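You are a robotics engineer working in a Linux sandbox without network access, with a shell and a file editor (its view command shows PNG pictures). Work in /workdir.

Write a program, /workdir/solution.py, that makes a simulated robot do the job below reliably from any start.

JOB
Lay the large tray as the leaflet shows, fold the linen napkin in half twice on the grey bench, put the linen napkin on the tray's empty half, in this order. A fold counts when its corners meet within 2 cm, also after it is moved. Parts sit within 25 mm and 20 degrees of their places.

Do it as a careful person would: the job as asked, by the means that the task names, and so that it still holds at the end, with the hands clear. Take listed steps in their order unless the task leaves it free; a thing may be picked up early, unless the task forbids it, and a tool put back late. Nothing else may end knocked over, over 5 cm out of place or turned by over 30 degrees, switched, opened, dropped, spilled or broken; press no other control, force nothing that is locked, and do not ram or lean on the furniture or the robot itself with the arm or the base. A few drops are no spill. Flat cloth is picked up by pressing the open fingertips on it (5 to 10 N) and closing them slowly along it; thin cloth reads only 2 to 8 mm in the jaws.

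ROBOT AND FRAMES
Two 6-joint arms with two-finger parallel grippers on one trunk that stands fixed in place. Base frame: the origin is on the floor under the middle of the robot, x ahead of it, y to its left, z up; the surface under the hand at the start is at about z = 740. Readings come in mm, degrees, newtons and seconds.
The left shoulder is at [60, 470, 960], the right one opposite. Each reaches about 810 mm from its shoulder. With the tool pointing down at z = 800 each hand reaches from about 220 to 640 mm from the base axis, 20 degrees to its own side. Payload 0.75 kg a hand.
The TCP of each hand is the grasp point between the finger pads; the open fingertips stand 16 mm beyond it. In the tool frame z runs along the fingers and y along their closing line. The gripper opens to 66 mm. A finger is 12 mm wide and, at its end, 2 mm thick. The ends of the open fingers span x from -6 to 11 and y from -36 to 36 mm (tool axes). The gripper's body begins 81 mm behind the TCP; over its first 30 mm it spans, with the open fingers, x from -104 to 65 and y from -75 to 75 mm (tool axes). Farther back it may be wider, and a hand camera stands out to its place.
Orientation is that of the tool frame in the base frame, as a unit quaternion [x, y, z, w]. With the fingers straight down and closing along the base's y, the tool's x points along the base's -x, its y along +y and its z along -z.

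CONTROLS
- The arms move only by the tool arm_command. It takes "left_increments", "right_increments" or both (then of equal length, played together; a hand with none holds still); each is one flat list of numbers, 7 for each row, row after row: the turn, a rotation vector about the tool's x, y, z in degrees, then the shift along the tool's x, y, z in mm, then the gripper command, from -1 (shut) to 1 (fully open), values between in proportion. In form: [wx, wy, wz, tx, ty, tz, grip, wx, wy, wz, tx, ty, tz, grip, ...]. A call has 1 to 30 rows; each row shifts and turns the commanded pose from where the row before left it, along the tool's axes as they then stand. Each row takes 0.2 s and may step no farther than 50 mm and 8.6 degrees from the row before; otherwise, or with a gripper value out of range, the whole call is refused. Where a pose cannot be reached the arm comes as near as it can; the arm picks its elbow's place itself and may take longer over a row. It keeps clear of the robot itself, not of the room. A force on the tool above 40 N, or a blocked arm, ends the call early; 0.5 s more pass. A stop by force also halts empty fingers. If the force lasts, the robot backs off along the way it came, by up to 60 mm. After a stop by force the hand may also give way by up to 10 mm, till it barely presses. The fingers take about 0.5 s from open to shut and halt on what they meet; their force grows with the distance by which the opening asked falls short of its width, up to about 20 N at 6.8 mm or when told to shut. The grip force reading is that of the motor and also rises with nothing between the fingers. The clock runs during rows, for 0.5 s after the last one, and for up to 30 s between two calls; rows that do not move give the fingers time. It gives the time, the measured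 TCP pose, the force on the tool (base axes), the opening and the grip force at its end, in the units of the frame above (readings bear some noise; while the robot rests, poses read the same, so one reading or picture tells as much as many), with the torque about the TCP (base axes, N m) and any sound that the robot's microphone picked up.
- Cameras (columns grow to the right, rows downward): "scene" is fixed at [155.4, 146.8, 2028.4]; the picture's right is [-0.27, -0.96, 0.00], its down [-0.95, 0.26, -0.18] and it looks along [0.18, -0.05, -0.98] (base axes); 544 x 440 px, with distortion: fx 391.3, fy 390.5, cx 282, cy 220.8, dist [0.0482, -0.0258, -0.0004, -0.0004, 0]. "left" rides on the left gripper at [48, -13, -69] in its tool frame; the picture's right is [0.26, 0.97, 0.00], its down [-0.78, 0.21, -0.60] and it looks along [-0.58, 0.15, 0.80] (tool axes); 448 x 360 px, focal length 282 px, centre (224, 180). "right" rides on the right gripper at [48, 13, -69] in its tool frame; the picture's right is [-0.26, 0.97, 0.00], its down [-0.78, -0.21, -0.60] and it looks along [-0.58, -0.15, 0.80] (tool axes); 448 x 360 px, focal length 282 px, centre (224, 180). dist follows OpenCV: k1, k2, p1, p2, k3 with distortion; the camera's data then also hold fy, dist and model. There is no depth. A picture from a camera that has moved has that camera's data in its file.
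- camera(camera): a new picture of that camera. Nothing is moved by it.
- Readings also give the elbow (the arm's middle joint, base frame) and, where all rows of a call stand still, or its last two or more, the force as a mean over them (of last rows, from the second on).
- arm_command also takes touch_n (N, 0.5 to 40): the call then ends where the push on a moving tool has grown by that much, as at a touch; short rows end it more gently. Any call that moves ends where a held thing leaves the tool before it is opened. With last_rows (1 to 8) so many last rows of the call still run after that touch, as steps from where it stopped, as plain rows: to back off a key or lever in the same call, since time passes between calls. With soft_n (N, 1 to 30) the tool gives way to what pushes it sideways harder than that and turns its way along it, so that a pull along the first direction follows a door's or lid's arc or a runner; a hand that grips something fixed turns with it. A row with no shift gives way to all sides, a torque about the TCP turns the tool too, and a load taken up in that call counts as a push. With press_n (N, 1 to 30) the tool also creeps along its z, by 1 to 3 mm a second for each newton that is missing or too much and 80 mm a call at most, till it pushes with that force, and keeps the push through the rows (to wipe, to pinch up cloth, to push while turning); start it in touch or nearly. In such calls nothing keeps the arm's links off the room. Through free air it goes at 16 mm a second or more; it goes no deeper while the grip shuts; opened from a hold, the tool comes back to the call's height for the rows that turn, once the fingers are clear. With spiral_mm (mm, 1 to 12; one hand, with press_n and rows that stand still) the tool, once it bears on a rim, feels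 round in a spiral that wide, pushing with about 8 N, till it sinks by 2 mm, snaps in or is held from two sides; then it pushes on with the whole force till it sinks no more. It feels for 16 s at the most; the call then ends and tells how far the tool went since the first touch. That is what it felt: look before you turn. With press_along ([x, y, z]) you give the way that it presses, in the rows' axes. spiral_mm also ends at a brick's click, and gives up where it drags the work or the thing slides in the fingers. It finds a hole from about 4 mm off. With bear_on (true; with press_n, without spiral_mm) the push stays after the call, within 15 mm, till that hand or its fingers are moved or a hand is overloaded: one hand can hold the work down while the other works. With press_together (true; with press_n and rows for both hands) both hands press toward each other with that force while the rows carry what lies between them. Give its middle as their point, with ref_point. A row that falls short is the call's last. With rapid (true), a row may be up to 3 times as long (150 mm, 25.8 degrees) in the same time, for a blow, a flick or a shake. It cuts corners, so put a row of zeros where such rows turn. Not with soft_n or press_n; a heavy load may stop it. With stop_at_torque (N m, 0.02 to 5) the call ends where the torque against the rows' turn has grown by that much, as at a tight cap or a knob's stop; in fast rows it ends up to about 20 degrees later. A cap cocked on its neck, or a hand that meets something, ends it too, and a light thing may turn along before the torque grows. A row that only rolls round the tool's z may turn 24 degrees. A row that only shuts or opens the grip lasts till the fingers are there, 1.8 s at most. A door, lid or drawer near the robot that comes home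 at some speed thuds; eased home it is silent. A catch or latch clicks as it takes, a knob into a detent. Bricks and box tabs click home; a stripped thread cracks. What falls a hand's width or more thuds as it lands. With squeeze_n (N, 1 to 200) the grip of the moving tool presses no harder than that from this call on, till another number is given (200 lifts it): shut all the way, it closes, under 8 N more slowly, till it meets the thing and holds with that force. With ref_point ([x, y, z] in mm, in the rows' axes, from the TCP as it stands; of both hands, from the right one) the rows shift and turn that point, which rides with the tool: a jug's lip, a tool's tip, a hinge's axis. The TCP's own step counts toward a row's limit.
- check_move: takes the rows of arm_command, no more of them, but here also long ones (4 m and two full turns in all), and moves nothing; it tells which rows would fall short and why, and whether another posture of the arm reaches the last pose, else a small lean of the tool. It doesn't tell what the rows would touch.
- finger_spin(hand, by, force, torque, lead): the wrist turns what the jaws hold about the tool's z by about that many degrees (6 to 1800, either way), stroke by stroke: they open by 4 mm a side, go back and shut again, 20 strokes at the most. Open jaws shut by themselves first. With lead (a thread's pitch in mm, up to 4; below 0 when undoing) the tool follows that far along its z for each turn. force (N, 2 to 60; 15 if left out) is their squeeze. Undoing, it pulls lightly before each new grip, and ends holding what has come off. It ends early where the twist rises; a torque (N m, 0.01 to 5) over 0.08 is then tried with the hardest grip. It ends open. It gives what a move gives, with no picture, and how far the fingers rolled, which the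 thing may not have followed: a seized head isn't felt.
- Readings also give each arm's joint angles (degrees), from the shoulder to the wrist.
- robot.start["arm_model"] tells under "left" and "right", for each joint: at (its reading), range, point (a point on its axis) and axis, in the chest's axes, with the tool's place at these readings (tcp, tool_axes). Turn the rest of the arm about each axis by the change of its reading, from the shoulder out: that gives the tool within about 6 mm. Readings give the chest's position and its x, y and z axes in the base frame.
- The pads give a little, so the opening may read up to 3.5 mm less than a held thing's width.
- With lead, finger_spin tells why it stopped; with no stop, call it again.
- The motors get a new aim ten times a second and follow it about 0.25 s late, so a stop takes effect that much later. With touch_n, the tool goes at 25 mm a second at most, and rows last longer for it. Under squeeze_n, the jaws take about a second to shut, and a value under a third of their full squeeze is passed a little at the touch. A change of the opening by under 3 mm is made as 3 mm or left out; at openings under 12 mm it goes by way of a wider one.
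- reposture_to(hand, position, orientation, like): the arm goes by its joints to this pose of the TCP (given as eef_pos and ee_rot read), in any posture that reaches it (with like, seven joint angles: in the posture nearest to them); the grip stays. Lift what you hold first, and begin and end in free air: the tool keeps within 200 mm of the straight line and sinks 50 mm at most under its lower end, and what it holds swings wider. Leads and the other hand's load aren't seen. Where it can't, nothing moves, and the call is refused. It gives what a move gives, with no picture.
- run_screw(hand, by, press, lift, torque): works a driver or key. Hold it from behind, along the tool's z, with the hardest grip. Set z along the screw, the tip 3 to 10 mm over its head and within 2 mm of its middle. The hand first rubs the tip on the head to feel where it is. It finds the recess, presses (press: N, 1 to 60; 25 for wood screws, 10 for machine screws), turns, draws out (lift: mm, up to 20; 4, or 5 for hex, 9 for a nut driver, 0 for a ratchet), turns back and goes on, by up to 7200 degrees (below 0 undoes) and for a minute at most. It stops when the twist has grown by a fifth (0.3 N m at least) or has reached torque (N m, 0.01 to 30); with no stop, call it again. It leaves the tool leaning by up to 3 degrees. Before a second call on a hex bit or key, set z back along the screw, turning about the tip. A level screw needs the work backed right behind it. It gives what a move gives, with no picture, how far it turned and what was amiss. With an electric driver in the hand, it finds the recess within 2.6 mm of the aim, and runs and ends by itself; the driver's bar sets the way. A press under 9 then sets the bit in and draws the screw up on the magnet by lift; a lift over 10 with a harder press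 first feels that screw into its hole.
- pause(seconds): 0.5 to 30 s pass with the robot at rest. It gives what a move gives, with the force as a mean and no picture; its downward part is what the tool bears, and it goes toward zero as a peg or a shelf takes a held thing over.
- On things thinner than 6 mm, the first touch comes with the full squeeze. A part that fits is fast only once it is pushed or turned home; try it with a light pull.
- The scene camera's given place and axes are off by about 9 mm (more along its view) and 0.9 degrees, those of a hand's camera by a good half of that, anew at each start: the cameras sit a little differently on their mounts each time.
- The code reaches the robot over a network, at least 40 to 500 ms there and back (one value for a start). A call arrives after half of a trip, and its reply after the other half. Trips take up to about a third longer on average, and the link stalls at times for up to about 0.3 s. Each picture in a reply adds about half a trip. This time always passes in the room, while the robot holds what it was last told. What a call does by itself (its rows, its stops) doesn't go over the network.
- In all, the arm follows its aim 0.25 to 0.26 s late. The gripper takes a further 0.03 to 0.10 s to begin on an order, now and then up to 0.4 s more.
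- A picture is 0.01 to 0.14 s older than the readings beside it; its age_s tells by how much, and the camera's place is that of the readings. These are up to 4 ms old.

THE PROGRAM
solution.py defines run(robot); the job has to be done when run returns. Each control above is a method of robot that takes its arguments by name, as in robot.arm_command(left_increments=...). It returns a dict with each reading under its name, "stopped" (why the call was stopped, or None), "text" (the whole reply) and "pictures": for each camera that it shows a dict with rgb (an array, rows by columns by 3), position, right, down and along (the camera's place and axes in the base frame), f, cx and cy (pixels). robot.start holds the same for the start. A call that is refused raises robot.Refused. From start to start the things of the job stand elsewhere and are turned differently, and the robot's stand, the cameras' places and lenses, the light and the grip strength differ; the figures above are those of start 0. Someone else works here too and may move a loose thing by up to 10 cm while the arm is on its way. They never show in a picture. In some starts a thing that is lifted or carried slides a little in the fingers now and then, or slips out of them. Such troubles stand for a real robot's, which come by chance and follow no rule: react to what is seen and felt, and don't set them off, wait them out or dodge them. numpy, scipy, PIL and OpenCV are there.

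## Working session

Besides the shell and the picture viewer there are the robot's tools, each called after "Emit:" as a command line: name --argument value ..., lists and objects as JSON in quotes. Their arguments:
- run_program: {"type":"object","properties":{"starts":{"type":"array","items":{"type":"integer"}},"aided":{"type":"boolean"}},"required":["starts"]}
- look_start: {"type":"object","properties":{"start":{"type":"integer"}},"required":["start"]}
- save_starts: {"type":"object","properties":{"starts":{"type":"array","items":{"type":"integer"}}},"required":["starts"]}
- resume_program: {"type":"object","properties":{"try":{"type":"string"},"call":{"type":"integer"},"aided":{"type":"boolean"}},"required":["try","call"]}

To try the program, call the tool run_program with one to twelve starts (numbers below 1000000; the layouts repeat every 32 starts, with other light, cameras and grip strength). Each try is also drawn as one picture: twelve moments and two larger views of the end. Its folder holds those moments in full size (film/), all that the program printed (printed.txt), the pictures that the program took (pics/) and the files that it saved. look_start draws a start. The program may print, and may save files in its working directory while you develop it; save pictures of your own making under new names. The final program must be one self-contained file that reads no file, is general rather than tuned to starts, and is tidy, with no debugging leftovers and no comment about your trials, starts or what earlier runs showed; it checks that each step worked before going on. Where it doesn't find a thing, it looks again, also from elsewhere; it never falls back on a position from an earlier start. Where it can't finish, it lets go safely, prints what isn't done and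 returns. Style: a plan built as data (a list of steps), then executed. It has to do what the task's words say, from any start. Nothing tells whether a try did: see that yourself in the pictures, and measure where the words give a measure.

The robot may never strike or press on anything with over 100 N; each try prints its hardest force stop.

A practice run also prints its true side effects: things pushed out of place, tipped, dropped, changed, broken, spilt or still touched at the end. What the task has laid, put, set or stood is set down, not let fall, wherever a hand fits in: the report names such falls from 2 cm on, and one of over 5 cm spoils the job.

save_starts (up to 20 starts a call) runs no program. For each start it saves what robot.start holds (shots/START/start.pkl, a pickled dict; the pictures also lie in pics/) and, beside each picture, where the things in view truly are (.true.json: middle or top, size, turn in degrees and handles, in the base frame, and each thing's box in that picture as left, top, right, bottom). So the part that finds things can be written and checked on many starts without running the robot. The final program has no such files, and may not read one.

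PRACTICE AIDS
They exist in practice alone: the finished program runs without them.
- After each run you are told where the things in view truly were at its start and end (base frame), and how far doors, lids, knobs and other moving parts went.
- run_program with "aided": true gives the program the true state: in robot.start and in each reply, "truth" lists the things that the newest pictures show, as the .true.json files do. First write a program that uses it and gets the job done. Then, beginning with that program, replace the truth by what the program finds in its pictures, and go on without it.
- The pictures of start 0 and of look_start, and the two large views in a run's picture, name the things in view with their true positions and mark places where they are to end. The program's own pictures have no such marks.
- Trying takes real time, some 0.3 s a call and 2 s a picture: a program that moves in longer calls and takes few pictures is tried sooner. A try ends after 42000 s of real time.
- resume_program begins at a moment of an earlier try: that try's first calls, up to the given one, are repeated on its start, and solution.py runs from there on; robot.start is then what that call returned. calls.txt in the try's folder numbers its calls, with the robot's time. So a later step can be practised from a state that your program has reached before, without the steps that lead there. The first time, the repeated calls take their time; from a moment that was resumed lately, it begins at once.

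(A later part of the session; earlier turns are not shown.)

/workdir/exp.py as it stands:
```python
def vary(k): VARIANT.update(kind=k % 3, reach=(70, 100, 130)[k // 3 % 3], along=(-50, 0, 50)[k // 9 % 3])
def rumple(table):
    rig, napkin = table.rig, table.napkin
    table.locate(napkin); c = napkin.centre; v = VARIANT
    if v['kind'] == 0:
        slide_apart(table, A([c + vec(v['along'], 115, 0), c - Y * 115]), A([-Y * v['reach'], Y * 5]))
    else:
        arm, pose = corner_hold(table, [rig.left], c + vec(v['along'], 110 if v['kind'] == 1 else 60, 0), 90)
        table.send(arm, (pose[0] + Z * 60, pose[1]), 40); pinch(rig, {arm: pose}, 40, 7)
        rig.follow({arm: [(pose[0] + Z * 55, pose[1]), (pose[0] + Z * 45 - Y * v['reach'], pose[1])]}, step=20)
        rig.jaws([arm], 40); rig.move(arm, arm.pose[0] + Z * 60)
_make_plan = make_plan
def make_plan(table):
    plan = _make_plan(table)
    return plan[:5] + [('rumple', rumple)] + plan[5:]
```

Emit:
run_program --starts '[16,17,18,19,20,21,22,23,24,25]'

```text
start 16: the program ran to its end; ended at 554 s after 227 calls; force stops 0; side effects: none; picture: runs/066_start16/film.png
truly, at the start (base frame, mm): green saucer middle [395.0, 283.0, 751.0], turned -4.0 degrees; green cup middle [560.0, 353.0, 771.0], turned -97.0 degrees; sugar sachet middle [574.0, -117.0, 781.0], turned -82.0 degrees; linen napkin middle [400.0, 50.0, 740.0], its own corners [[255.0, 185.0, 740.0], [265.0, -95.0, 740.0], [545.0, -85.0, 740.0], [535.0, 195.0, 740.0]], 100% lying open; grey bench top [560.0, -50.0, 740.0], turned -90.0 degrees; tray's empty half top [390.0, -232.0, 748.0], turned -90.0 degrees; brass finial middle [400.0, -1040.0, 775.0], turned -90.0 degrees; brass finial middle [450.0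, -1040.0, 775.0], turned -90.0 degrees; dark post middle [450.0, -1090.0, 830.0], turned -90.0 degrees
truly, at the end (base frame, mm): green saucer middle [423.0, -401.0, 759.0], turned -2.0 degrees; green cup middle [408.0, -399.0, 786.0], turned 170.0 degrees; sugar sachet middle [308.0, -405.0, 750.0], turned 180.0 degrees; linen napkin middle [386.0, -234.0, 753.0], its own corners [[332.0, -171.0, 753.0], [333.0, -180.0, 760.0], [334.0, -171.0, 761.0], [328.0, -179.0, 755.0]], 16% lying open; grey bench top [560.0, -50.0, 740.0], turned -90.0 degrees; tray's empty half top [390.0, -232.0, 748.0], turned -90.0 degrees; large wooden tray middle [390.0, -315.0, 748.0], turned -90.0 degrees

start 17: the program ran to its end; ended at 540 s after 222 calls; force stops 0; side effects: none; picture: runs/066_start17/film.png
truly, at the start (base frame, mm): green saucer middle [387.0, 304.0, 751.0], turned -111.0 degrees; green cup middle [610.0, 305.0, 771.0], turned -8.0 degrees; sugar sachet middle [619.0, -268.0, 781.0], turned -100.0 degrees; linen napkin middle [432.0, -13.0, 740.0], its own corners [[284.0, 119.0, 740.0], [300.0, -161.0, 740.0], [580.0, -145.0, 740.0], [564.0, 135.0, 740.0]], 100% lying open; grey bench top [610.0, -100.0, 740.0], turned -90.0 degrees; tray's empty half top [440.0, -282.0, 748.0], turned -90.0 degrees; brass finial middle [400.0, -1090.0, 775.0], turned -90.0 degrees; brass finial middle [450.0, -1090.0, 775.0], turned -90.0 degrees
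truly, at the end (base frame, mm): green saucer middle [474.0, -449.0, 759.0], turned -109.0 degrees; green cup middle [455.0, -450.0, 786.0], turned 173.0 degrees; sugar sachet middle [359.0, -452.0, 750.0], turned 179.0 degrees; linen napkin middle [436.0, -282.0, 753.0], its own corners [[384.0, -216.0, 748.0], [384.0, -218.0, 749.0], [379.0, -219.0, 749.0], [377.0, -223.0, 748.0]], 17% lying open; grey bench top [610.0, -100.0, 740.0], turned -90.0 degrees; tray's empty half top [440.0, -282.0, 748.0], turned -90.0 degrees; large wooden tray middle [440.0, -365.0, 748.0], turned -90.0 degrees

start 18: the program ran to its end; ended at 312 s after 134 calls; force stops 0; side effects: none; picture: runs/066_start18/film.png
truly, at the start (base frame, mm): green saucer middle [442.0, 325.0, 751.0], turned 33.0 degrees; green cup middle [641.0, 392.0, 771.0], turned -73.0 degrees; sugar sachet middle [687.0, -157.0, 781.0], turned -75.0 degrees; linen napkin middle [531.0, 58.0, 740.0], its own corners [[379.0, 185.0, 740.0], [404.0, -94.0, 740.0], [683.0, -69.0, 740.0], [658.0, 210.0, 740.0]], 100% lying open; grey bench top [660.0, -50.0, 740.0], turned -90.0 degrees; tray's empty half top [490.0, -232.0, 748.0], turned -90.0 degrees; brass finial middle [450.0, -1040.0, 775.0], turned -90.0 degrees; dark post middle [450.0, -1090.0, 830.0], turned -90.0 degrees; brass finial middle [500.0, -1040.0, 775.0], turned -90.0 degrees
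truly, at the end (base frame, mm): green saucer middle [524.0, -398.0, 759.0], turned 35.0 degrees; green cup middle [509.0, -399.0, 786.0], turned -175.0 degrees; sugar sachet middle [407.0, -397.0, 750.0], turned 0.0 degrees; linen napkin middle [528.0, 57.0, 740.0], its own corners [[376.0, 183.0, 740.0], [401.0, -94.0, 740.0], [680.0, -69.0, 740.0], [655.0, 209.0, 740.0]], 100% lying open; grey bench top [660.0, -50.0, 740.0], turned -90.0 degrees; tray's empty half top [490.0, -232.0, 748.0], turned -90.0 degrees
Could not fold the napkin in half: the hands cannot fold the napkin from where it lies.
Not done: fold the napkin in half; fold the napkin in half again; make the napkin's corners meet; put the napkin on the tray's empty half; make the napkin's corners meet on the tray; see that the tray is still laid.

start 19: the program ran to its end; ended at 553 s after 206 calls; force stops 0; side effects: none; picture: runs/066_start19/film.png
truly, at the start (base frame, mm): green saucer middle [356.0, 232.0, 751.0], turned 173.0 degrees; green cup middle [553.0, 218.0, 771.0], turned -134.0 degrees; sugar sachet middle [640.0, -296.0, 781.0], turned -87.0 degrees; linen napkin middle [419.0, -49.0, 740.0], its own corners [[280.0, 92.0, 740.0], [278.0, -188.0, 740.0], [558.0, -190.0, 740.0], [560.0, 90.0, 740.0]], 100% lying open; grey bench top [610.0, -150.0, 740.0], turned -90.0 degrees; tray's empty half top [440.0, -332.0, 748.0], turned -90.0 degrees; large wooden tray middle [440.0, -415.0, 748.0], turned -90.0 degrees; sugar holder middle [640.0, -296.0, 752.0], turned -87.0 degrees
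truly, at the end (base frame, mm): green saucer middle [477.0, -497.0, 759.0], turned 172.0 degrees; green cup middle [469.0, -496.0, 787.0], turned 168.0 degrees; sugar sachet middle [361.0, -501.0, 750.0], turned -179.0 degrees; linen napkin middle [441.0, -322.0, 753.0], its own corners [[381.0, -267.0, 749.0], [378.0, -262.0, 752.0], [373.0, -261.0, 752.0], [383.0, -265.0, 749.0]], 18% lying open; grey bench top [610.0, -150.0, 740.0], turned -90.0 degrees; tray's empty half top [440.0, -332.0, 748.0], turned -90.0 degrees; large wooden tray middle [440.0, -415.0, 748.0], turned -90.0 degrees

start 20: the program ran to its end; ended at 483 s after 213 calls; force stops 0; side effects: none; picture: runs/066_start20/film.png
truly, at the start (base frame, mm): green saucer middle [433.0, 304.0, 751.0], turned -156.0 degrees; green cup middle [638.0, 225.0, 771.0], turned 146.0 degrees; sugar sachet middle [619.0, -240.0, 781.0], turned -83.0 degrees; linen napkin middle [450.0, -50.0, 740.0], its own corners [[305.0, 85.0, 740.0], [315.0, -195.0, 740.0], [595.0, -185.0, 740.0], [585.0, 95.0, 740.0]], 100% lying open; grey bench top [610.0, -150.0, 740.0], turned -90.0 degrees; tray's empty half top [440.0, -332.0, 748.0], turned -90.0 degrees; large wooden tray middle [440.0, -415.0, 748.0], turned -90.0 degrees; sugar holder middle [619.0, -240.0, 752.0], turned -83.0 degrees
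truly, at the end (base frame, mm): green saucer middle [476.0, -498.0, 759.0], turned -154.0 degrees; green cup middle [459.0, -494.0, 786.0], turned -180.0 degrees; sugar sachet middle [360.0, -502.0, 750.0], turned -180.0 degrees; linen napkin middle [439.0, -324.0, 753.0], its own corners [[389.0, -257.0, 748.0], [382.0, -267.0, 749.0], [380.0, -261.0, 748.0], [380.0, -264.0, 748.0]], 18% lying open; grey bench top [610.0, -150.0, 740.0], turned -90.0 degrees; tray's empty half top [440.0, -332.0, 748.0], turned -90.0 degrees; large wooden tray middle [440.0, -415.0, 748.0], turned -90.0 degrees

start 21: the program ran to its end; ended at 549 s after 227 calls; force stops 0; side effects: none; picture: runs/066_start21/film.png
truly, at the start (base frame, mm): green saucer middle [400.0, 292.0, 751.0], turned -94.0 degrees; green cup middle [619.0, 289.0, 771.0], turned 80.0 degrees; sugar sachet middle [678.0, -173.0, 781.0], turned -88.0 degrees; linen napkin middle [497.0, -9.0, 740.0], its own corners [[351.0, 124.0, 740.0], [364.0, -155.0, 740.0], [643.0, -142.0, 740.0], [630.0, 137.0, 740.0]], 100% lying open; grey bench top [660.0, -100.0, 740.0], turned -90.0 degrees; tray's empty half top [490.0, -282.0, 748.0], turned -90.0 degrees; large wooden tray middle [490.0, -365.0, 748.0], turned -90.0 degrees; sugar holder middle [678.0, -173.0, 752.0], turned -88.0 degrees
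truly, at the end (base frame, mm): green saucer middle [527.0, -448.0, 759.0], turned -92.0 degrees; green cup middle [511.0, -452.0, 786.0], turned -174.0 degrees; sugar sachet middle [413.0, -447.0, 750.0], turned 0.0 degrees; linen napkin middle [493.0, -283.0, 753.0], its own corners [[429.0, -221.0, 748.0], [431.0, -232.0, 750.0], [435.0, -222.0, 749.0], [428.0, -232.0, 749.0]], 16% lying open; grey bench top [660.0, -100.0, 740.0], turned -90.0 degrees; tray's empty half top [490.0, -282.0, 748.0], turned -90.0 degrees; large wooden tray middle [490.0, -365.0, 748.0], turned -90.0 degrees

start 22: the program ran to its end; ended at 579 s after 264 calls; force stops 0; side effects: none; picture: runs/066_start22/film.png
truly, at the start (base frame, mm): green saucer middle [376.0, 236.0, 751.0], turned -69.0 degrees; green cup middle [605.0, 141.0, 771.0], turned -85.0 degrees; sugar sachet middle [582.0, -224.0, 781.0], turned -99.0 degrees; linen napkin middle [374.0, -39.0, 740.0], its own corners [[220.0, 86.0, 740.0], [249.0, -193.0, 740.0], [528.0, -164.0, 740.0], [499.0, 115.0, 740.0]], 100% lying open; grey bench top [560.0, -150.0, 740.0], turned -90.0 degrees; tray's empty half top [390.0, -332.0, 748.0], turned -90.0 degrees; microwave timer dial middle [550.0, 827.0, 1007.0], turned to 0.0 degrees (shut 0.0, open 300.0); large wooden tray middle [390.0, -415.0, 748.0], turned -90.0 degrees; sugar holder middle [582.0, -224.0, 752.0], turned -99.0 degrees; leaflet middle [757.0, -448.0, 873.0], turned -94.0 degrees
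truly, at the end (base frame, mm): green saucer middle [424.0, -498.0, 759.0], turned -67.0 degrees; green cup middle [414.0, -496.0, 787.0], turned -179.0 degrees; sugar sachet middle [308.0, -501.0, 750.0], turned -179.0 degrees; linen napkin middle [395.0, -327.0, 752.0], its own corners [[338.0, -259.0, 749.0], [344.0, -268.0, 755.0], [337.0, -274.0, 748.0], [343.0, -271.0, 754.0]], 17% lying open; grey bench top [560.0, -150.0, 740.0], turned -90.0 degrees; tray's empty half top [390.0, -332.0, 748.0], turned -90.0 degrees; large wooden tray middle [390.0, -415.0, 748.0], turned -90.0 degrees
truly, parts that move: microwave timer dial turns from 0 (shut) to 300 (open) degrees: 0 at the start, 0 to 0 on the way, 0 at the end

start 23: the program ran to its end; ended at 480 s after 204 calls; force stops 0; side effects: none; picture: runs/066_start23/film.png
truly, at the start (base frame, mm): green saucer middle [341.0, 288.0, 751.0], turned 15.0 degrees; green cup middle [693.0, 246.0, 771.0], turned -141.0 degrees; sugar sachet middle [593.0, -271.0, 781.0], turned -123.0 degrees; linen napkin middle [426.0, 23.0, 740.0], its own corners [[280.0, 157.0, 740.0], [292.0, -122.0, 740.0], [572.0, -111.0, 740.0], [560.0, 169.0, 740.0]], 100% lying open; grey bench top [560.0, -100.0, 740.0], turned -90.0 degrees; tray's empty half top [390.0, -282.0, 748.0], turned -90.0 degrees; microwave timer dial middle [550.0, 877.0, 1007.0], turned to 0.0 degrees (shut 0.0, open 300.0); microwave power dial middle [550.0, 877.0, 1104.0], turned to 180.0 degrees (shut 0.0, open 180.0); large wooden tray middle [390.0, -365.0, 748.0], turned -90.0 degrees; sugar holder middle [593.0, -271.0, 752.0], turned -123.0 degrees
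truly, at the end (base frame, mm): green saucer middle [425.0, -448.0, 759.0], turned 13.0 degrees; green cup middle [415.0, -445.0, 787.0], turned 170.0 degrees; sugar sachet middle [309.0, -452.0, 750.0], turned -180.0 degrees; linen napkin middle [378.0, -294.0, 752.0], its own corners [[305.0, -250.0, 748.0], [301.0, -250.0, 751.0], [300.0, -254.0, 750.0], [308.0, -253.0, 749.0]], 17% lying open; grey bench top [560.0, -100.0, 740.0], turned -90.0 degrees; large wooden tray middle [390.0, -365.0, 748.0], turned -90.0 degrees
truly, parts that move: microwave timer dial turns from 0 (shut) to 300 (open) degrees: 0 at the start, 0 to 0 on the way, 0 at the end; microwave power dial turns from 0 (shut) to 180 (open) degrees: 180 at the start, 180 to 180 on the way, 180 at the end

start 24: the program ran to its end; ended at 546 s after 220 calls; force stops 0; side effects: none; picture: runs/066_start24/film.png
truly, at the start (base frame, mm): green saucer middle [365.0, 395.0, 751.0], turned 162.0 degrees; green cup middle [672.0, 205.0, 771.0], turned 24.0 degrees; sugar sachet middle [567.0, -121.0, 781.0], turned -83.0 degrees; linen napkin middle [400.0, 100.0, 740.0], its own corners [[255.0, 235.0, 740.0], [265.0, -45.0, 740.0], [545.0, -35.0, 740.0], [535.0, 245.0, 740.0]], 100% lying open; grey bench top [560.0, 0.0, 740.0], turned -90.0 degrees; tray's empty half top [390.0, -182.0, 748.0], turned -90.0 degrees; microwave timer dial middle [550.0, 977.0, 1007.0], turned to 0.0 degrees (shut 0.0, open 300.0); microwave power dial middle [550.0, 977.0, 1104.0], turned to 180.0 degrees (shut 0.0, open 180.0); brass finial middle [400.0, -990.0, 775.0], turned -90.0 degrees; brass finial middle [450.0, -990.0, 775.0], turned -90.0 degrees; dark post middle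 [450.0, -1040.0, 830.0], turned -90.0 degrees
truly, at the end (base frame, mm): green saucer middle [423.0, -347.0, 759.0], turned 159.0 degrees; green cup middle [412.0, -348.0, 786.0], turned -180.0 degrees; sugar sachet middle [306.0, -351.0, 750.0], turned -180.0 degrees; linen napkin middle [386.0, -184.0, 754.0], its own corners [[340.0, -121.0, 749.0], [338.0, -131.0, 754.0], [342.0, -120.0, 750.0], [337.0, -127.0, 748.0]], 16% lying open; grey bench top [560.0, 0.0, 740.0], turned -90.0 degrees; tray's empty half top [390.0, -182.0, 748.0], turned -90.0 degrees; large wooden tray middle [390.0, -265.0, 748.0], turned -90.0 degrees
truly, parts that move: microwave timer dial turns from 0 (shut) to 300 (open) degrees: 0 at the start, 0 to 0 on the way, 0 at the end; microwave power dial turns from 0 (shut) to 180 (open) degrees: 180 at the start, 180 to 180 on the way, 180 at the end

start 25: the program ran to its end; ended at 516 s after 214 calls; force stops 0; side effects: none; picture: runs/066_start25/film.png
truly, at the start (base frame, mm): green saucer middle [378.0, 326.0, 751.0], turned 154.0 degrees; green cup middle [580.0, 347.0, 771.0], turned -50.0 degrees; sugar sachet middle [618.0, -240.0, 781.0], turned -82.0 degrees; linen napkin middle [491.0, 11.0, 740.0], its own corners [[333.0, 131.0, 740.0], [371.0, -147.0, 740.0], [649.0, -109.0, 740.0], [611.0, 169.0, 740.0]], 100% lying open; grey bench top [610.0, -100.0, 740.0], turned -90.0 degrees; tray's empty half top [440.0, -282.0, 748.0], turned -90.0 degrees
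truly, at the end (base frame, mm): green saucer middle [476.0, -448.0, 759.0], turned 156.0 degrees; green cup middle [463.0, -446.0, 786.0], turned 175.0 degrees; sugar sachet middle [360.0, -450.0, 750.0], turned 180.0 degrees; linen napkin middle [434.0, -279.0, 754.0], its own corners [[380.0, -218.0, 764.0], [385.0, -212.0, 764.0], [379.0, -212.0, 765.0], [379.0, -226.0, 761.0]], 17% lying open; grey bench top [610.0, -100.0, 740.0], turned -90.0 degrees; tray's empty half top [440.0, -282.0, 748.0], turned -90.0 degrees; large wooden tray middle [440.0, -365.0, 748.0], turned -90.0 degrees
```

View /workdir/runs/066_start18/film.png

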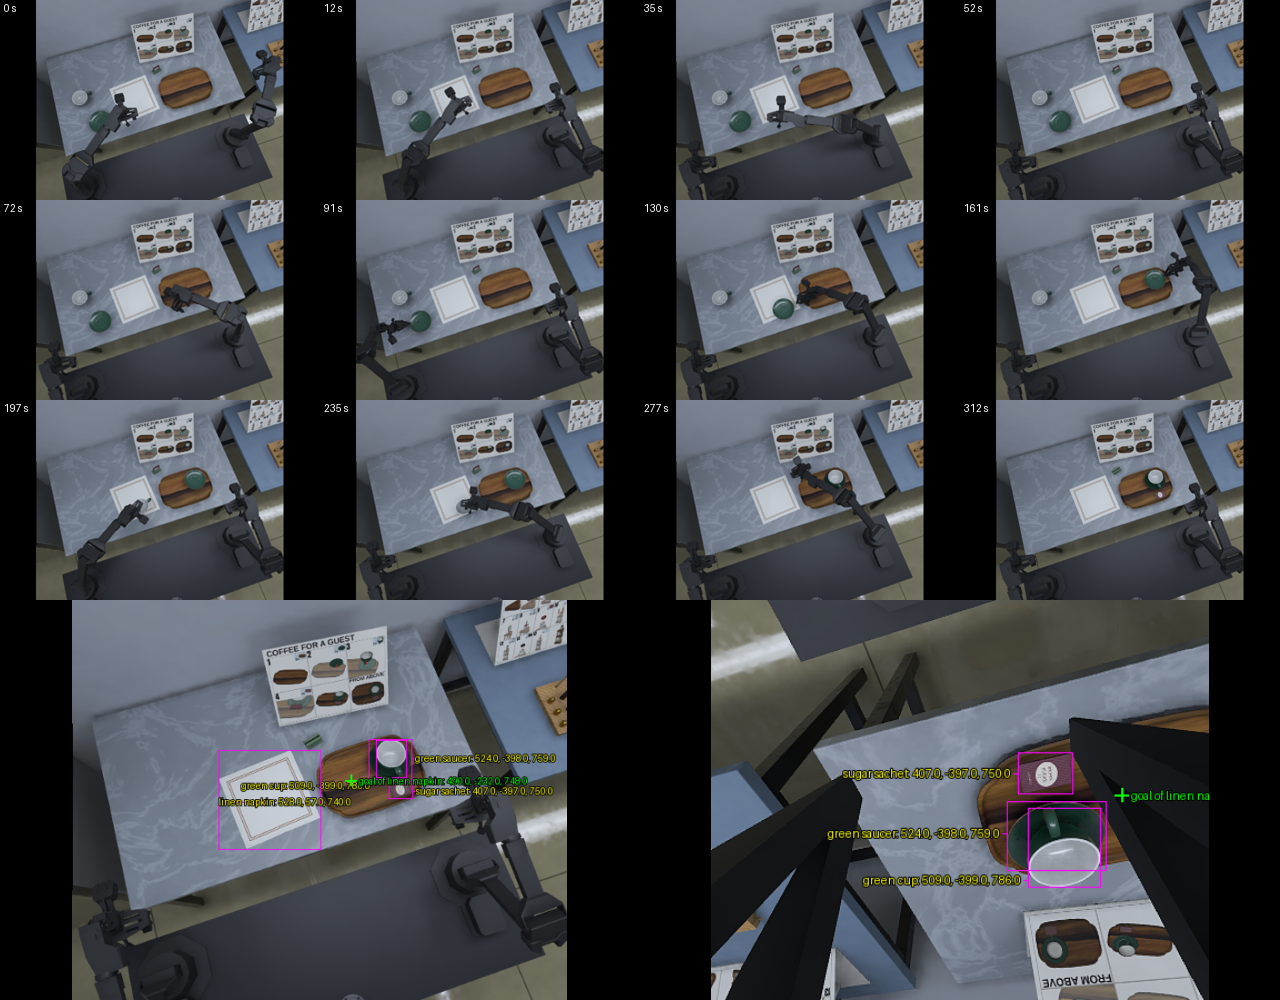

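View /workdir/runs/066_start25/film.png

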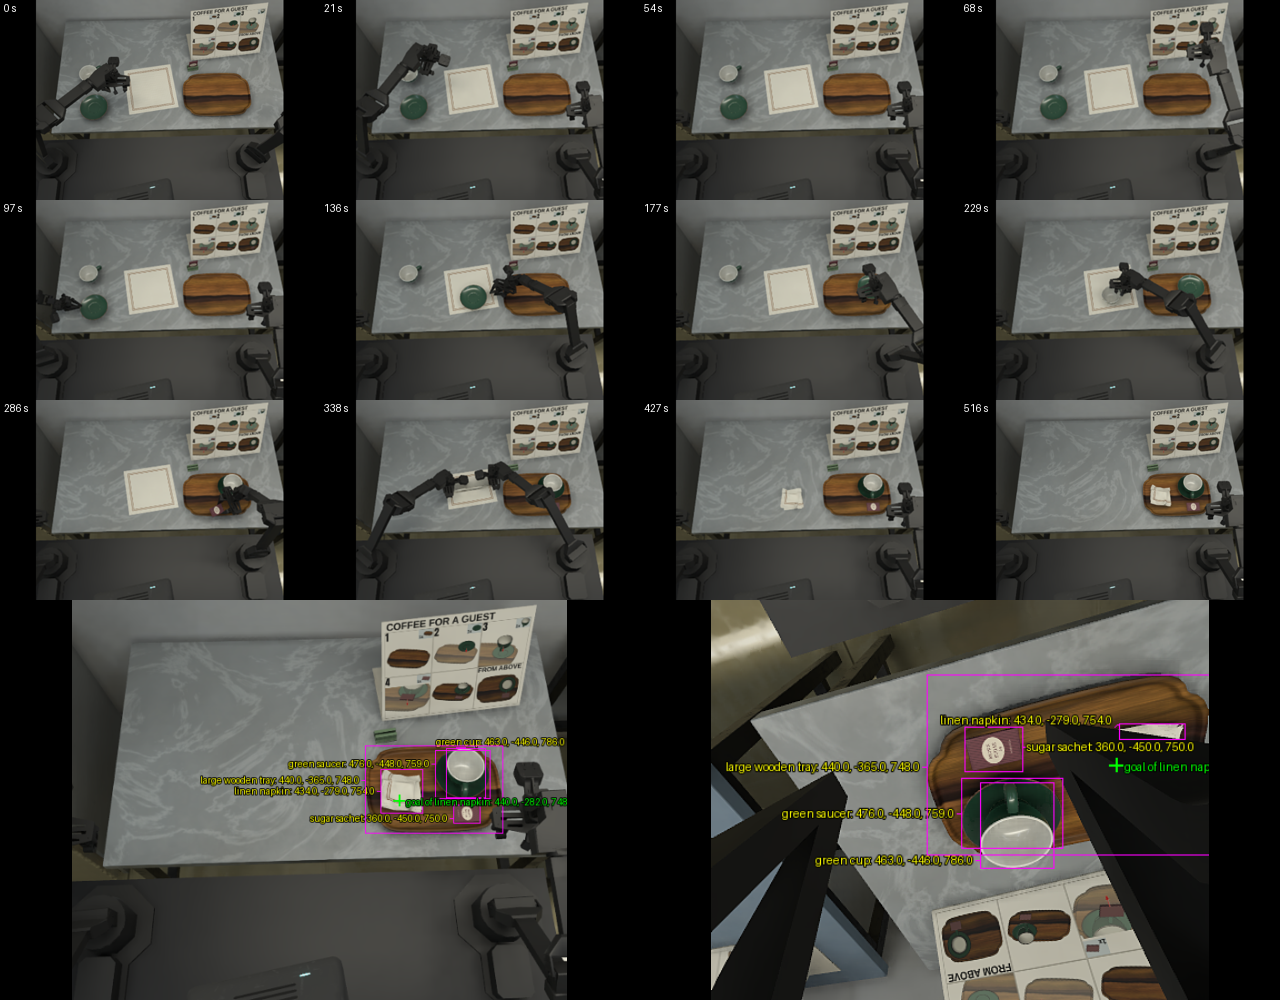

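```bash
cd /workdir && cat dry.py; cat dry3.py | head -40; ls shots | tr '\n' ' '
```

```text
"""Kinematic dry run of solution.py with perception replaced by the start's truth and the program's own beliefs."""
import sys,os,time
from fake import *
for n in sys.argv[1:]:
    G={'__name__':'sol'}; exec(compile(open('solution.py').read(),'solution.py','exec'),G)
    f=Fake(int(n),G); T=f.start['truth']; A=np.array
    def see(self,th,view,around,reach):
        if th.centre is None:
            p=G['true_place'](T,th.name); b=G['thing'](T,'grey bench')['top']
            if th.name=='tray': p=A([b[0]-170,b[1]-265,740.]),0.
            if th.name=='leaflet' and not p: p=A([780,b[1]-250,740.]),0.
            if th.name=='napkin': c=A(G['thing'](T,'linen napkin')['own_corners']); p=p[0],G['wrap'](G['heading'](c[0]-c[1]),90)
            th.centre,th.yaw=p[0],G['wrap'](p[1],th.symmetry)
            if th.name=='sugar sachet': th.holder.centre,th.holder.yaw=th.centre,th.yaw
        th.centre=G['at_height'](th.centre,self.level(th,th.centre))
        if th.name=='napkin': th.size=th.sizes[th.folds][0]; th.corners=th.outline(th.centre,th.yaw); th.waist=(th.corners[::2]+th.corners[1::2])/2
        return True
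    G['Table'].see=see; G['Thing'].still_there=lambda *a:True; G['front_edge']=lambda t:t.tray.centre[0]-194; G['Napkin'].as_seen=lambda s,v,p:p
    G['Napkin'].tips=lambda s,v:s.corners[1]+np.array([[-1],[1]])*G['polar'](s.yaw+45*(int(n)%4))*(10 if setattr(s,'n',getattr(s,'n',0)+1) or s.n%2 else 3)
    G['calibrate']=lambda t:see(t,t.napkin,0,0,0)
    G['report']=lambda *a:0; G['FRICTION']=G['FRICTION']*0
    os.chdir('tmp'); t0=time.time(); G['run'](f); os.chdir('..')
    print(n,'t',round(f.t),'calls',f.calls,f'cpu {time.time()-t0:.0f}')
    for x in G['NOTES']:
        if x.startswith(('Trace','plan','TROUBLE','option taken','lean','STOP')): print('    ',x.split('tool')[0][:900 if x[0]=='T' else 150])
"""Dry run on made-up layouts: dry2.py first last"""
import sys,os,time,io,contextlib,re
from fake import *
for seed in range(int(sys.argv[1]),int(sys.argv[2])):
    G={'__name__':'sol'}; exec(compile(open('solution.py').read(),'solution.py','exec'),G)
    f=Fake(0,G); A=np.array; rng=np.random.default_rng(seed); U=rng.uniform; vec=G['vec']; Block=G['Block']; polar=G['polar']
    b=A([rng.choice([560,610]),rng.choice(range(-250,101,50)),740.])
    while 1:
        P={'tray':(b+vec(-170,-265,0),0.),'leaflet':(b+vec(U(170,210),U(-335,-110),0),U(-8,8)),'sugar sachet':(b+vec(U(5,42),U(-220,-10),0),U(-25,25)),
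           'napkin':(b+vec(-160,100,0)+(rng.random()<.5)*vec(U(-40,40),U(-10,35),0),U(-5,6)),
           'saucer':(vec(U(320,420),U(170,450),740),0.),'cup':(vec(U(520,705),U(80,300),740),U(-180,180))}
        n=Block(P['napkin'][0],P['napkin'][1],(280,280),0)
        if n.beside(P['saucer'][0])>70 and n.beside(P['cup'][0])>60 and G['gap'](P['cup'][0],P['saucer'][0])>170 and P['saucer'][0][0]>b[0]-285: break
        if rng.random()<.01: b=A([rng.choice([560,610]),rng.choice(range(-250,101,50)),740.])
    def see(self,th,view,around,reach):
        if th.centre is None:
            p=P[th.name]; th.centre,th.yaw=p[0],G['wrap'](p[1],th.symmetry)
            if th.name=='sugar sachet': th.holder.centre,th.holder.yaw=th.centre,th.yaw
        th.centre=G['at_height'](th.centre,self.level(th,th.centre))
        if th.name=='napkin':
            if th.folds!=getattr(th,'known',0):
                th.known=th.folds; th.yaw+=rng.normal()*(5,9)[th.folds-1]; th.centre=th.centre+vec(*rng.normal(size=2)*8,0)
            th.size=((280,280),(280,113),(124,113))[th.folds]; th.corners=th.outline(th.centre,th.yaw); th.waist=(th.corners[::2]+th.corners[1::2])/2
        return True
    G['Table'].see=see; G['Thing'].still_there=lambda *a:True; G['front_edge']=lambda t:t.tray.centre[0]-194; G['Napkin'].as_seen=lambda s,v,p:p
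    G['Napkin'].tips=lambda s,v:s.corners[1]+np.array([[-1],[1]])*G['polar'](s.yaw+45*(seed%4))*(10 if setattr(s,'n',getattr(s,'n',0)+1) or s.n%2 else 3)
    G['calibrate']=lambda t:see(t,t.napkin,0,0,0)
    G['report']=lambda *a:0; G['FRICTION']=G['FRICTION']*0; G['done']=lambda *a:0
    os.chdir('tmp'); t0=time.time(); so=io.StringIO()
    with contextlib.redirect_stdout(so): G['run'](f)
    os.chdir('..'); out=[]
    for x in G['NOTES']:
        if x.startswith(('Trace','TROUBLE')): out.append(x[-300:])
        elif x.startswith('plan') and 'ease' in x: out.append(x.split()[1][:3]+x.split('ease')[1].split()[0].split('.')[0])
        elif x.startswith('option taken'): out.append('drag'+x.split()[2].split('.')[0])
    print(*[x[:170] for x in G["NOTES"] if x.startswith(("plan fold","plan sugar","lean","passing"))][-7:],P["sugar sachet"],P["leaflet"],sep="\n")
    print(seed,b[:2].astype(int).tolist(),(P['napkin'][0]-b)[:2].astype(int).tolist(),*out,*[l for l in so.getvalue().split('\n') if 'slack -' in l],flush=True)
0 1 10 101 11 12 128 129 13 14 15 160 161 193 2 225 3 32 33 34 35 36 37 38 39 4 40 41 42 43 44 45 46 47 5 6 64 65 66 69 7 73 75 8 9 96 97 98 
```

Emit:
save_starts --starts '[16,17,18,19,20,21,22,23,24,25]'

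```text
shots/16: start.pkl, pics/000_scene.true.json, pics/000_right.true.json, pics/000_left.true.json
shots/17: start.pkl, pics/000_scene.true.json, pics/000_right.true.json, pics/000_left.true.json
shots/18: start.pkl, pics/000_scene.true.json, pics/000_right.true.json, pics/000_left.true.json
shots/19: start.pkl, pics/000_scene.true.json, pics/000_right.true.json, pics/000_left.true.json
shots/20: start.pkl, pics/000_scene.true.json, pics/000_right.true.json, pics/000_left.true.json
shots/21: start.pkl, pics/000_scene.true.json, pics/000_right.true.json, pics/000_left.true.json
shots/22: start.pkl, pics/000_scene.true.json, pics/000_right.true.json, pics/000_left.true.json
shots/23: start.pkl, pics/000_scene.true.json, pics/000_right.true.json, pics/000_left.true.json
shots/24: start.pkl, pics/000_scene.true.json, pics/000_right.true.json, pics/000_left.true.json
shots/25: start.pkl, pics/000_scene.true.json, pics/000_right.true.json, pics/000_left.true.json
```

```bash
cd /workdir && ls && cat mk.sh && wc -l src/*.py && cat dry.py && cat dry2.py
```

```text
an1.py
an10.py
an11.py
an12.py
an13.py
an14.py
an15.py
an16.py
an17.py
an18.py
an19.py
an2.py
an3.py
an4.py
an5.py
an6.py
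an7.py
an8.py
an9.py
ca.py
cache.py
cal.json
cam.py
cb.py
cc.py
cd.py
crop.py
dry.py
dry2.py
dry3.py
dv.py
exp.py
exp16.py
exp22.py
exp23.py
exp24.py
exp26.py
exp27.py
exp28.py
exp35.py
expB.py
expres.py
expres_base.py
fake.py
fk.py
lay.py
lib0.py
lib1.py
lib2.py
lib2_old.py
mk.sh
mkres.py
mkres2.py
mkres3.py
nt.sh
pics
pre.py
regress.py
res.sh
res2.py
runs
sheet.py
shots
solution.py
src
src_027
src_028
src_029
src_030
src_031
src_034
src_035
src_036
src_037
src_038
src_040
src_041
src_041pre
src_053
src_058
src_064
src_066
src_tmp_before_rewrite
start0
sub.py
sw.py
t1.py
t10.py
t11.py
t12.py
t13.py
t14.py
t15.py
t16.py
t17.py
t18.py
t19.py
t2.py
t20.py
t21.py
t22.py
t23.py
t24.py
t25.py
t26.py
t27.py
t28.py
t29.py
t3.py
t30.py
t31.py
t32.py
t33.py
t34.py
t35.py
t36.py
t37.py
t38.py
t39.py
t4.py
t40.py
t41.py
t42.py
t43.py
t44.py
t45.py
t46.py
t47.py
t48.py
t49.py
t5.py
t50.py
t51.py
t52.py
t53.py
t54.py
t55.py
t56.py
t57.py
t58.py
t59.py
t6.py
t60.py
t61.py
t62.py
t63.py
t64.py
t65.py
t66.py
t67.py
t67a.py
t68.py
t69.py
t7.py
t70.py
t71.py
t72.py
t73.py
t8.py
t9.py
tmp
vw.py
#!/bin/bash
# mk.sh [exp.py]  -> solution.py with logging;  mk.sh final -> tidy file
cd /workdir
if [ "$1" = final ]; then cat $(ls src/*.py | grep -v zdev) | grep -v '# dev$' > solution.py
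else cat src/*.py ${1:-/dev/null} > solution.py; fi
python3 -c "import ast;ast.parse(open('solution.py').read())"
  378 src/a_base.py
  118 src/b_see.py
  297 src/c_things.py
  232 src/d_table.py
  157 src/e_dishes.py
  373 src/f_cloth.py
   71 src/f_zdev.py
  129 src/g_plan.py
 1755 total
"""Kinematic dry run of solution.py with perception replaced by the start's truth and the program's own beliefs."""
import sys,os,time
from fake import *
for n in sys.argv[1:]:
    G={'__name__':'sol'}; exec(compile(open('solution.py').read(),'solution.py','exec'),G)
    f=Fake(int(n),G); T=f.start['truth']; A=np.array
    def see(self,th,view,around,reach):
        if th.centre is None:
            p=G['true_place'](T,th.name); b=G['thing'](T,'grey bench')['top']
            if th.name=='tray': p=A([b[0]-170,b[1]-265,740.]),0.
            if th.name=='leaflet' and not p: p=A([780,b[1]-250,740.]),0.
            if th.name=='napkin': c=A(G['thing'](T,'linen napkin')['own_corners']); p=p[0],G['wrap'](G['heading'](c[0]-c[1]),90)
            th.centre,th.yaw=p[0],G['wrap'](p[1],th.symmetry)
            if th.name=='sugar sachet': th.holder.centre,th.holder.yaw=th.centre,th.yaw
        th.centre=G['at_height'](th.centre,self.level(th,th.centre))
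        if th.name=='napkin': th.size=th.sizes[th.folds][0]; th.corners=th.outline(th.centre,th.yaw); th.waist=(th.corners[::2]+th.corners[1::2])/2
        return True
    G['Table'].see=see; G['Thing'].still_there=lambda *a:True; G['front_edge']=lambda t:t.tray.centre[0]-194; G['Napkin'].as_seen=lambda s,v,p:p
    G['Napkin'].tips=lambda s,v:s.corners[1]+np.array([[-1],[1]])*G['polar'](s.yaw+45*(int(n)%4))*(10 if setattr(s,'n',getattr(s,'n',0)+1) or s.n%2 else 3)
    G['calibrate']=lambda t:see(t,t.napkin,0,0,0)
    G['report']=lambda *a:0; G['FRICTION']=G['FRICTION']*0
    os.chdir('tmp'); t0=time.time(); G['run'](f); os.chdir('..')
    print(n,'t',round(f.t),'calls',f.calls,f'cpu {time.time()-t0:.0f}')
    for x in G['NOTES']:
        if x.startswith(('Trace','plan','TROUBLE','option taken','lean','STOP')): print('    ',x.split('tool')[0][:900 if x[0]=='T' else 150])
"""Dry run on made-up layouts: dry2.py first last"""
import sys,os,time,io,contextlib,re
from fake import *
for seed in range(int(sys.argv[1]),int(sys.argv[2])):
    G={'__name__':'sol'}; exec(compile(open('solution.py').read(),'solution.py','exec'),G)
    f=Fake(0,G); A=np.array; rng=np.random.default_rng(seed); U=rng.uniform; vec=G['vec']; Block=G['Block']; polar=G['polar']
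    b=A([rng.choice([560,610]),rng.choice(range(-250,101,50)),740.])
    while 1:
        P={'tray':(b+vec(-170,-265,0),0.),'leaflet':(b+vec(U(170,210),U(-335,-110),0),U(-8,8)),'sugar sachet':(b+vec(U(5,42),U(-220,-10),0),U(-25,25)),
           'napkin':(b+vec(-160,100,0)+(rng.random()<.5)*vec(U(-40,40),U(-10,35),0),U(-5,6)),
           'saucer':(vec(U(320,420),U(170,450),740),0.),'cup':(vec(U(520,705),U(80,300),740),U(-180,180))}
        n=Block(P['napkin'][0],P['napkin'][1],(280,280),0)
        if n.beside(P['saucer'][0])>70 and n.beside(P['cup'][0])>60 and G['gap'](P['cup'][0],P['saucer'][0])>170 and P['saucer'][0][0]>b[0]-285: break
        if rng.random()<.01: b=A([rng.choice([560,610]),rng.choice(range(-250,101,50)),740.])
    def see(self,th,view,around,reach):
        if th.centre is None:
            p=P[th.name]; th.centre,th.yaw=p[0],G['wrap'](p[1],th.symmetry)
            if th.name=='sugar sachet': th.holder.centre,th.holder.yaw=th.centre,th.yaw
        th.centre=G['at_height'](th.centre,self.level(th,th.centre))
        if th.name=='napkin':
            if th.folds!=getattr(th,'known',0):
                th.known=th.folds; th.yaw+=rng.normal()*(5,9)[th.folds-1]; th.centre=th.centre+vec(*rng.normal(size=2)*8,0)
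            th.size=((280,280),(280,113),(124,113))[th.folds]; th.corners=th.outline(th.centre,th.yaw); th.waist=(th.corners[::2]+th.corners[1::2])/2
        return True
    G['Table'].see=see; G['Thing'].still_there=lambda *a:True; G['front_edge']=lambda t:t.tray.centre[0]-194; G['Napkin'].as_seen=lambda s,v,p:p
    G['Napkin'].tips=lambda s,v:s.corners[1]+np.array([[-1],[1]])*G['polar'](s.yaw+45*(seed%4))*(10 if setattr(s,'n',getattr(s,'n',0)+1) or s.n%2 else 3)
    G['calibrate']=lambda t:see(t,t.napkin,0,0,0)
    G['report']=lambda *a:0; G['FRICTION']=G['FRICTION']*0; G['done']=lambda *a:0
    os.chdir('tmp'); t0=time.time(); so=io.StringIO()
    with contextlib.redirect_stdout(so): G['run'](f)
    os.chdir('..'); out=[]
    for x in G['NOTES']:
        if x.startswith(('Trace','TROUBLE')): out.append(x[-300:])
        elif x.startswith('plan') and 'ease' in x: out.append(x.split()[1][:3]+x.split('ease')[1].split()[0].split('.')[0])
        elif x.startswith('option taken'): out.append('drag'+x.split()[2].split('.')[0])
    print(seed,b[:2].astype(int).tolist(),(P['napkin'][0]-b)[:2].astype(int).tolist(),*out,*[l for l in so.getvalue().split('\n') if 'slack -' in l],flush=True)
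```

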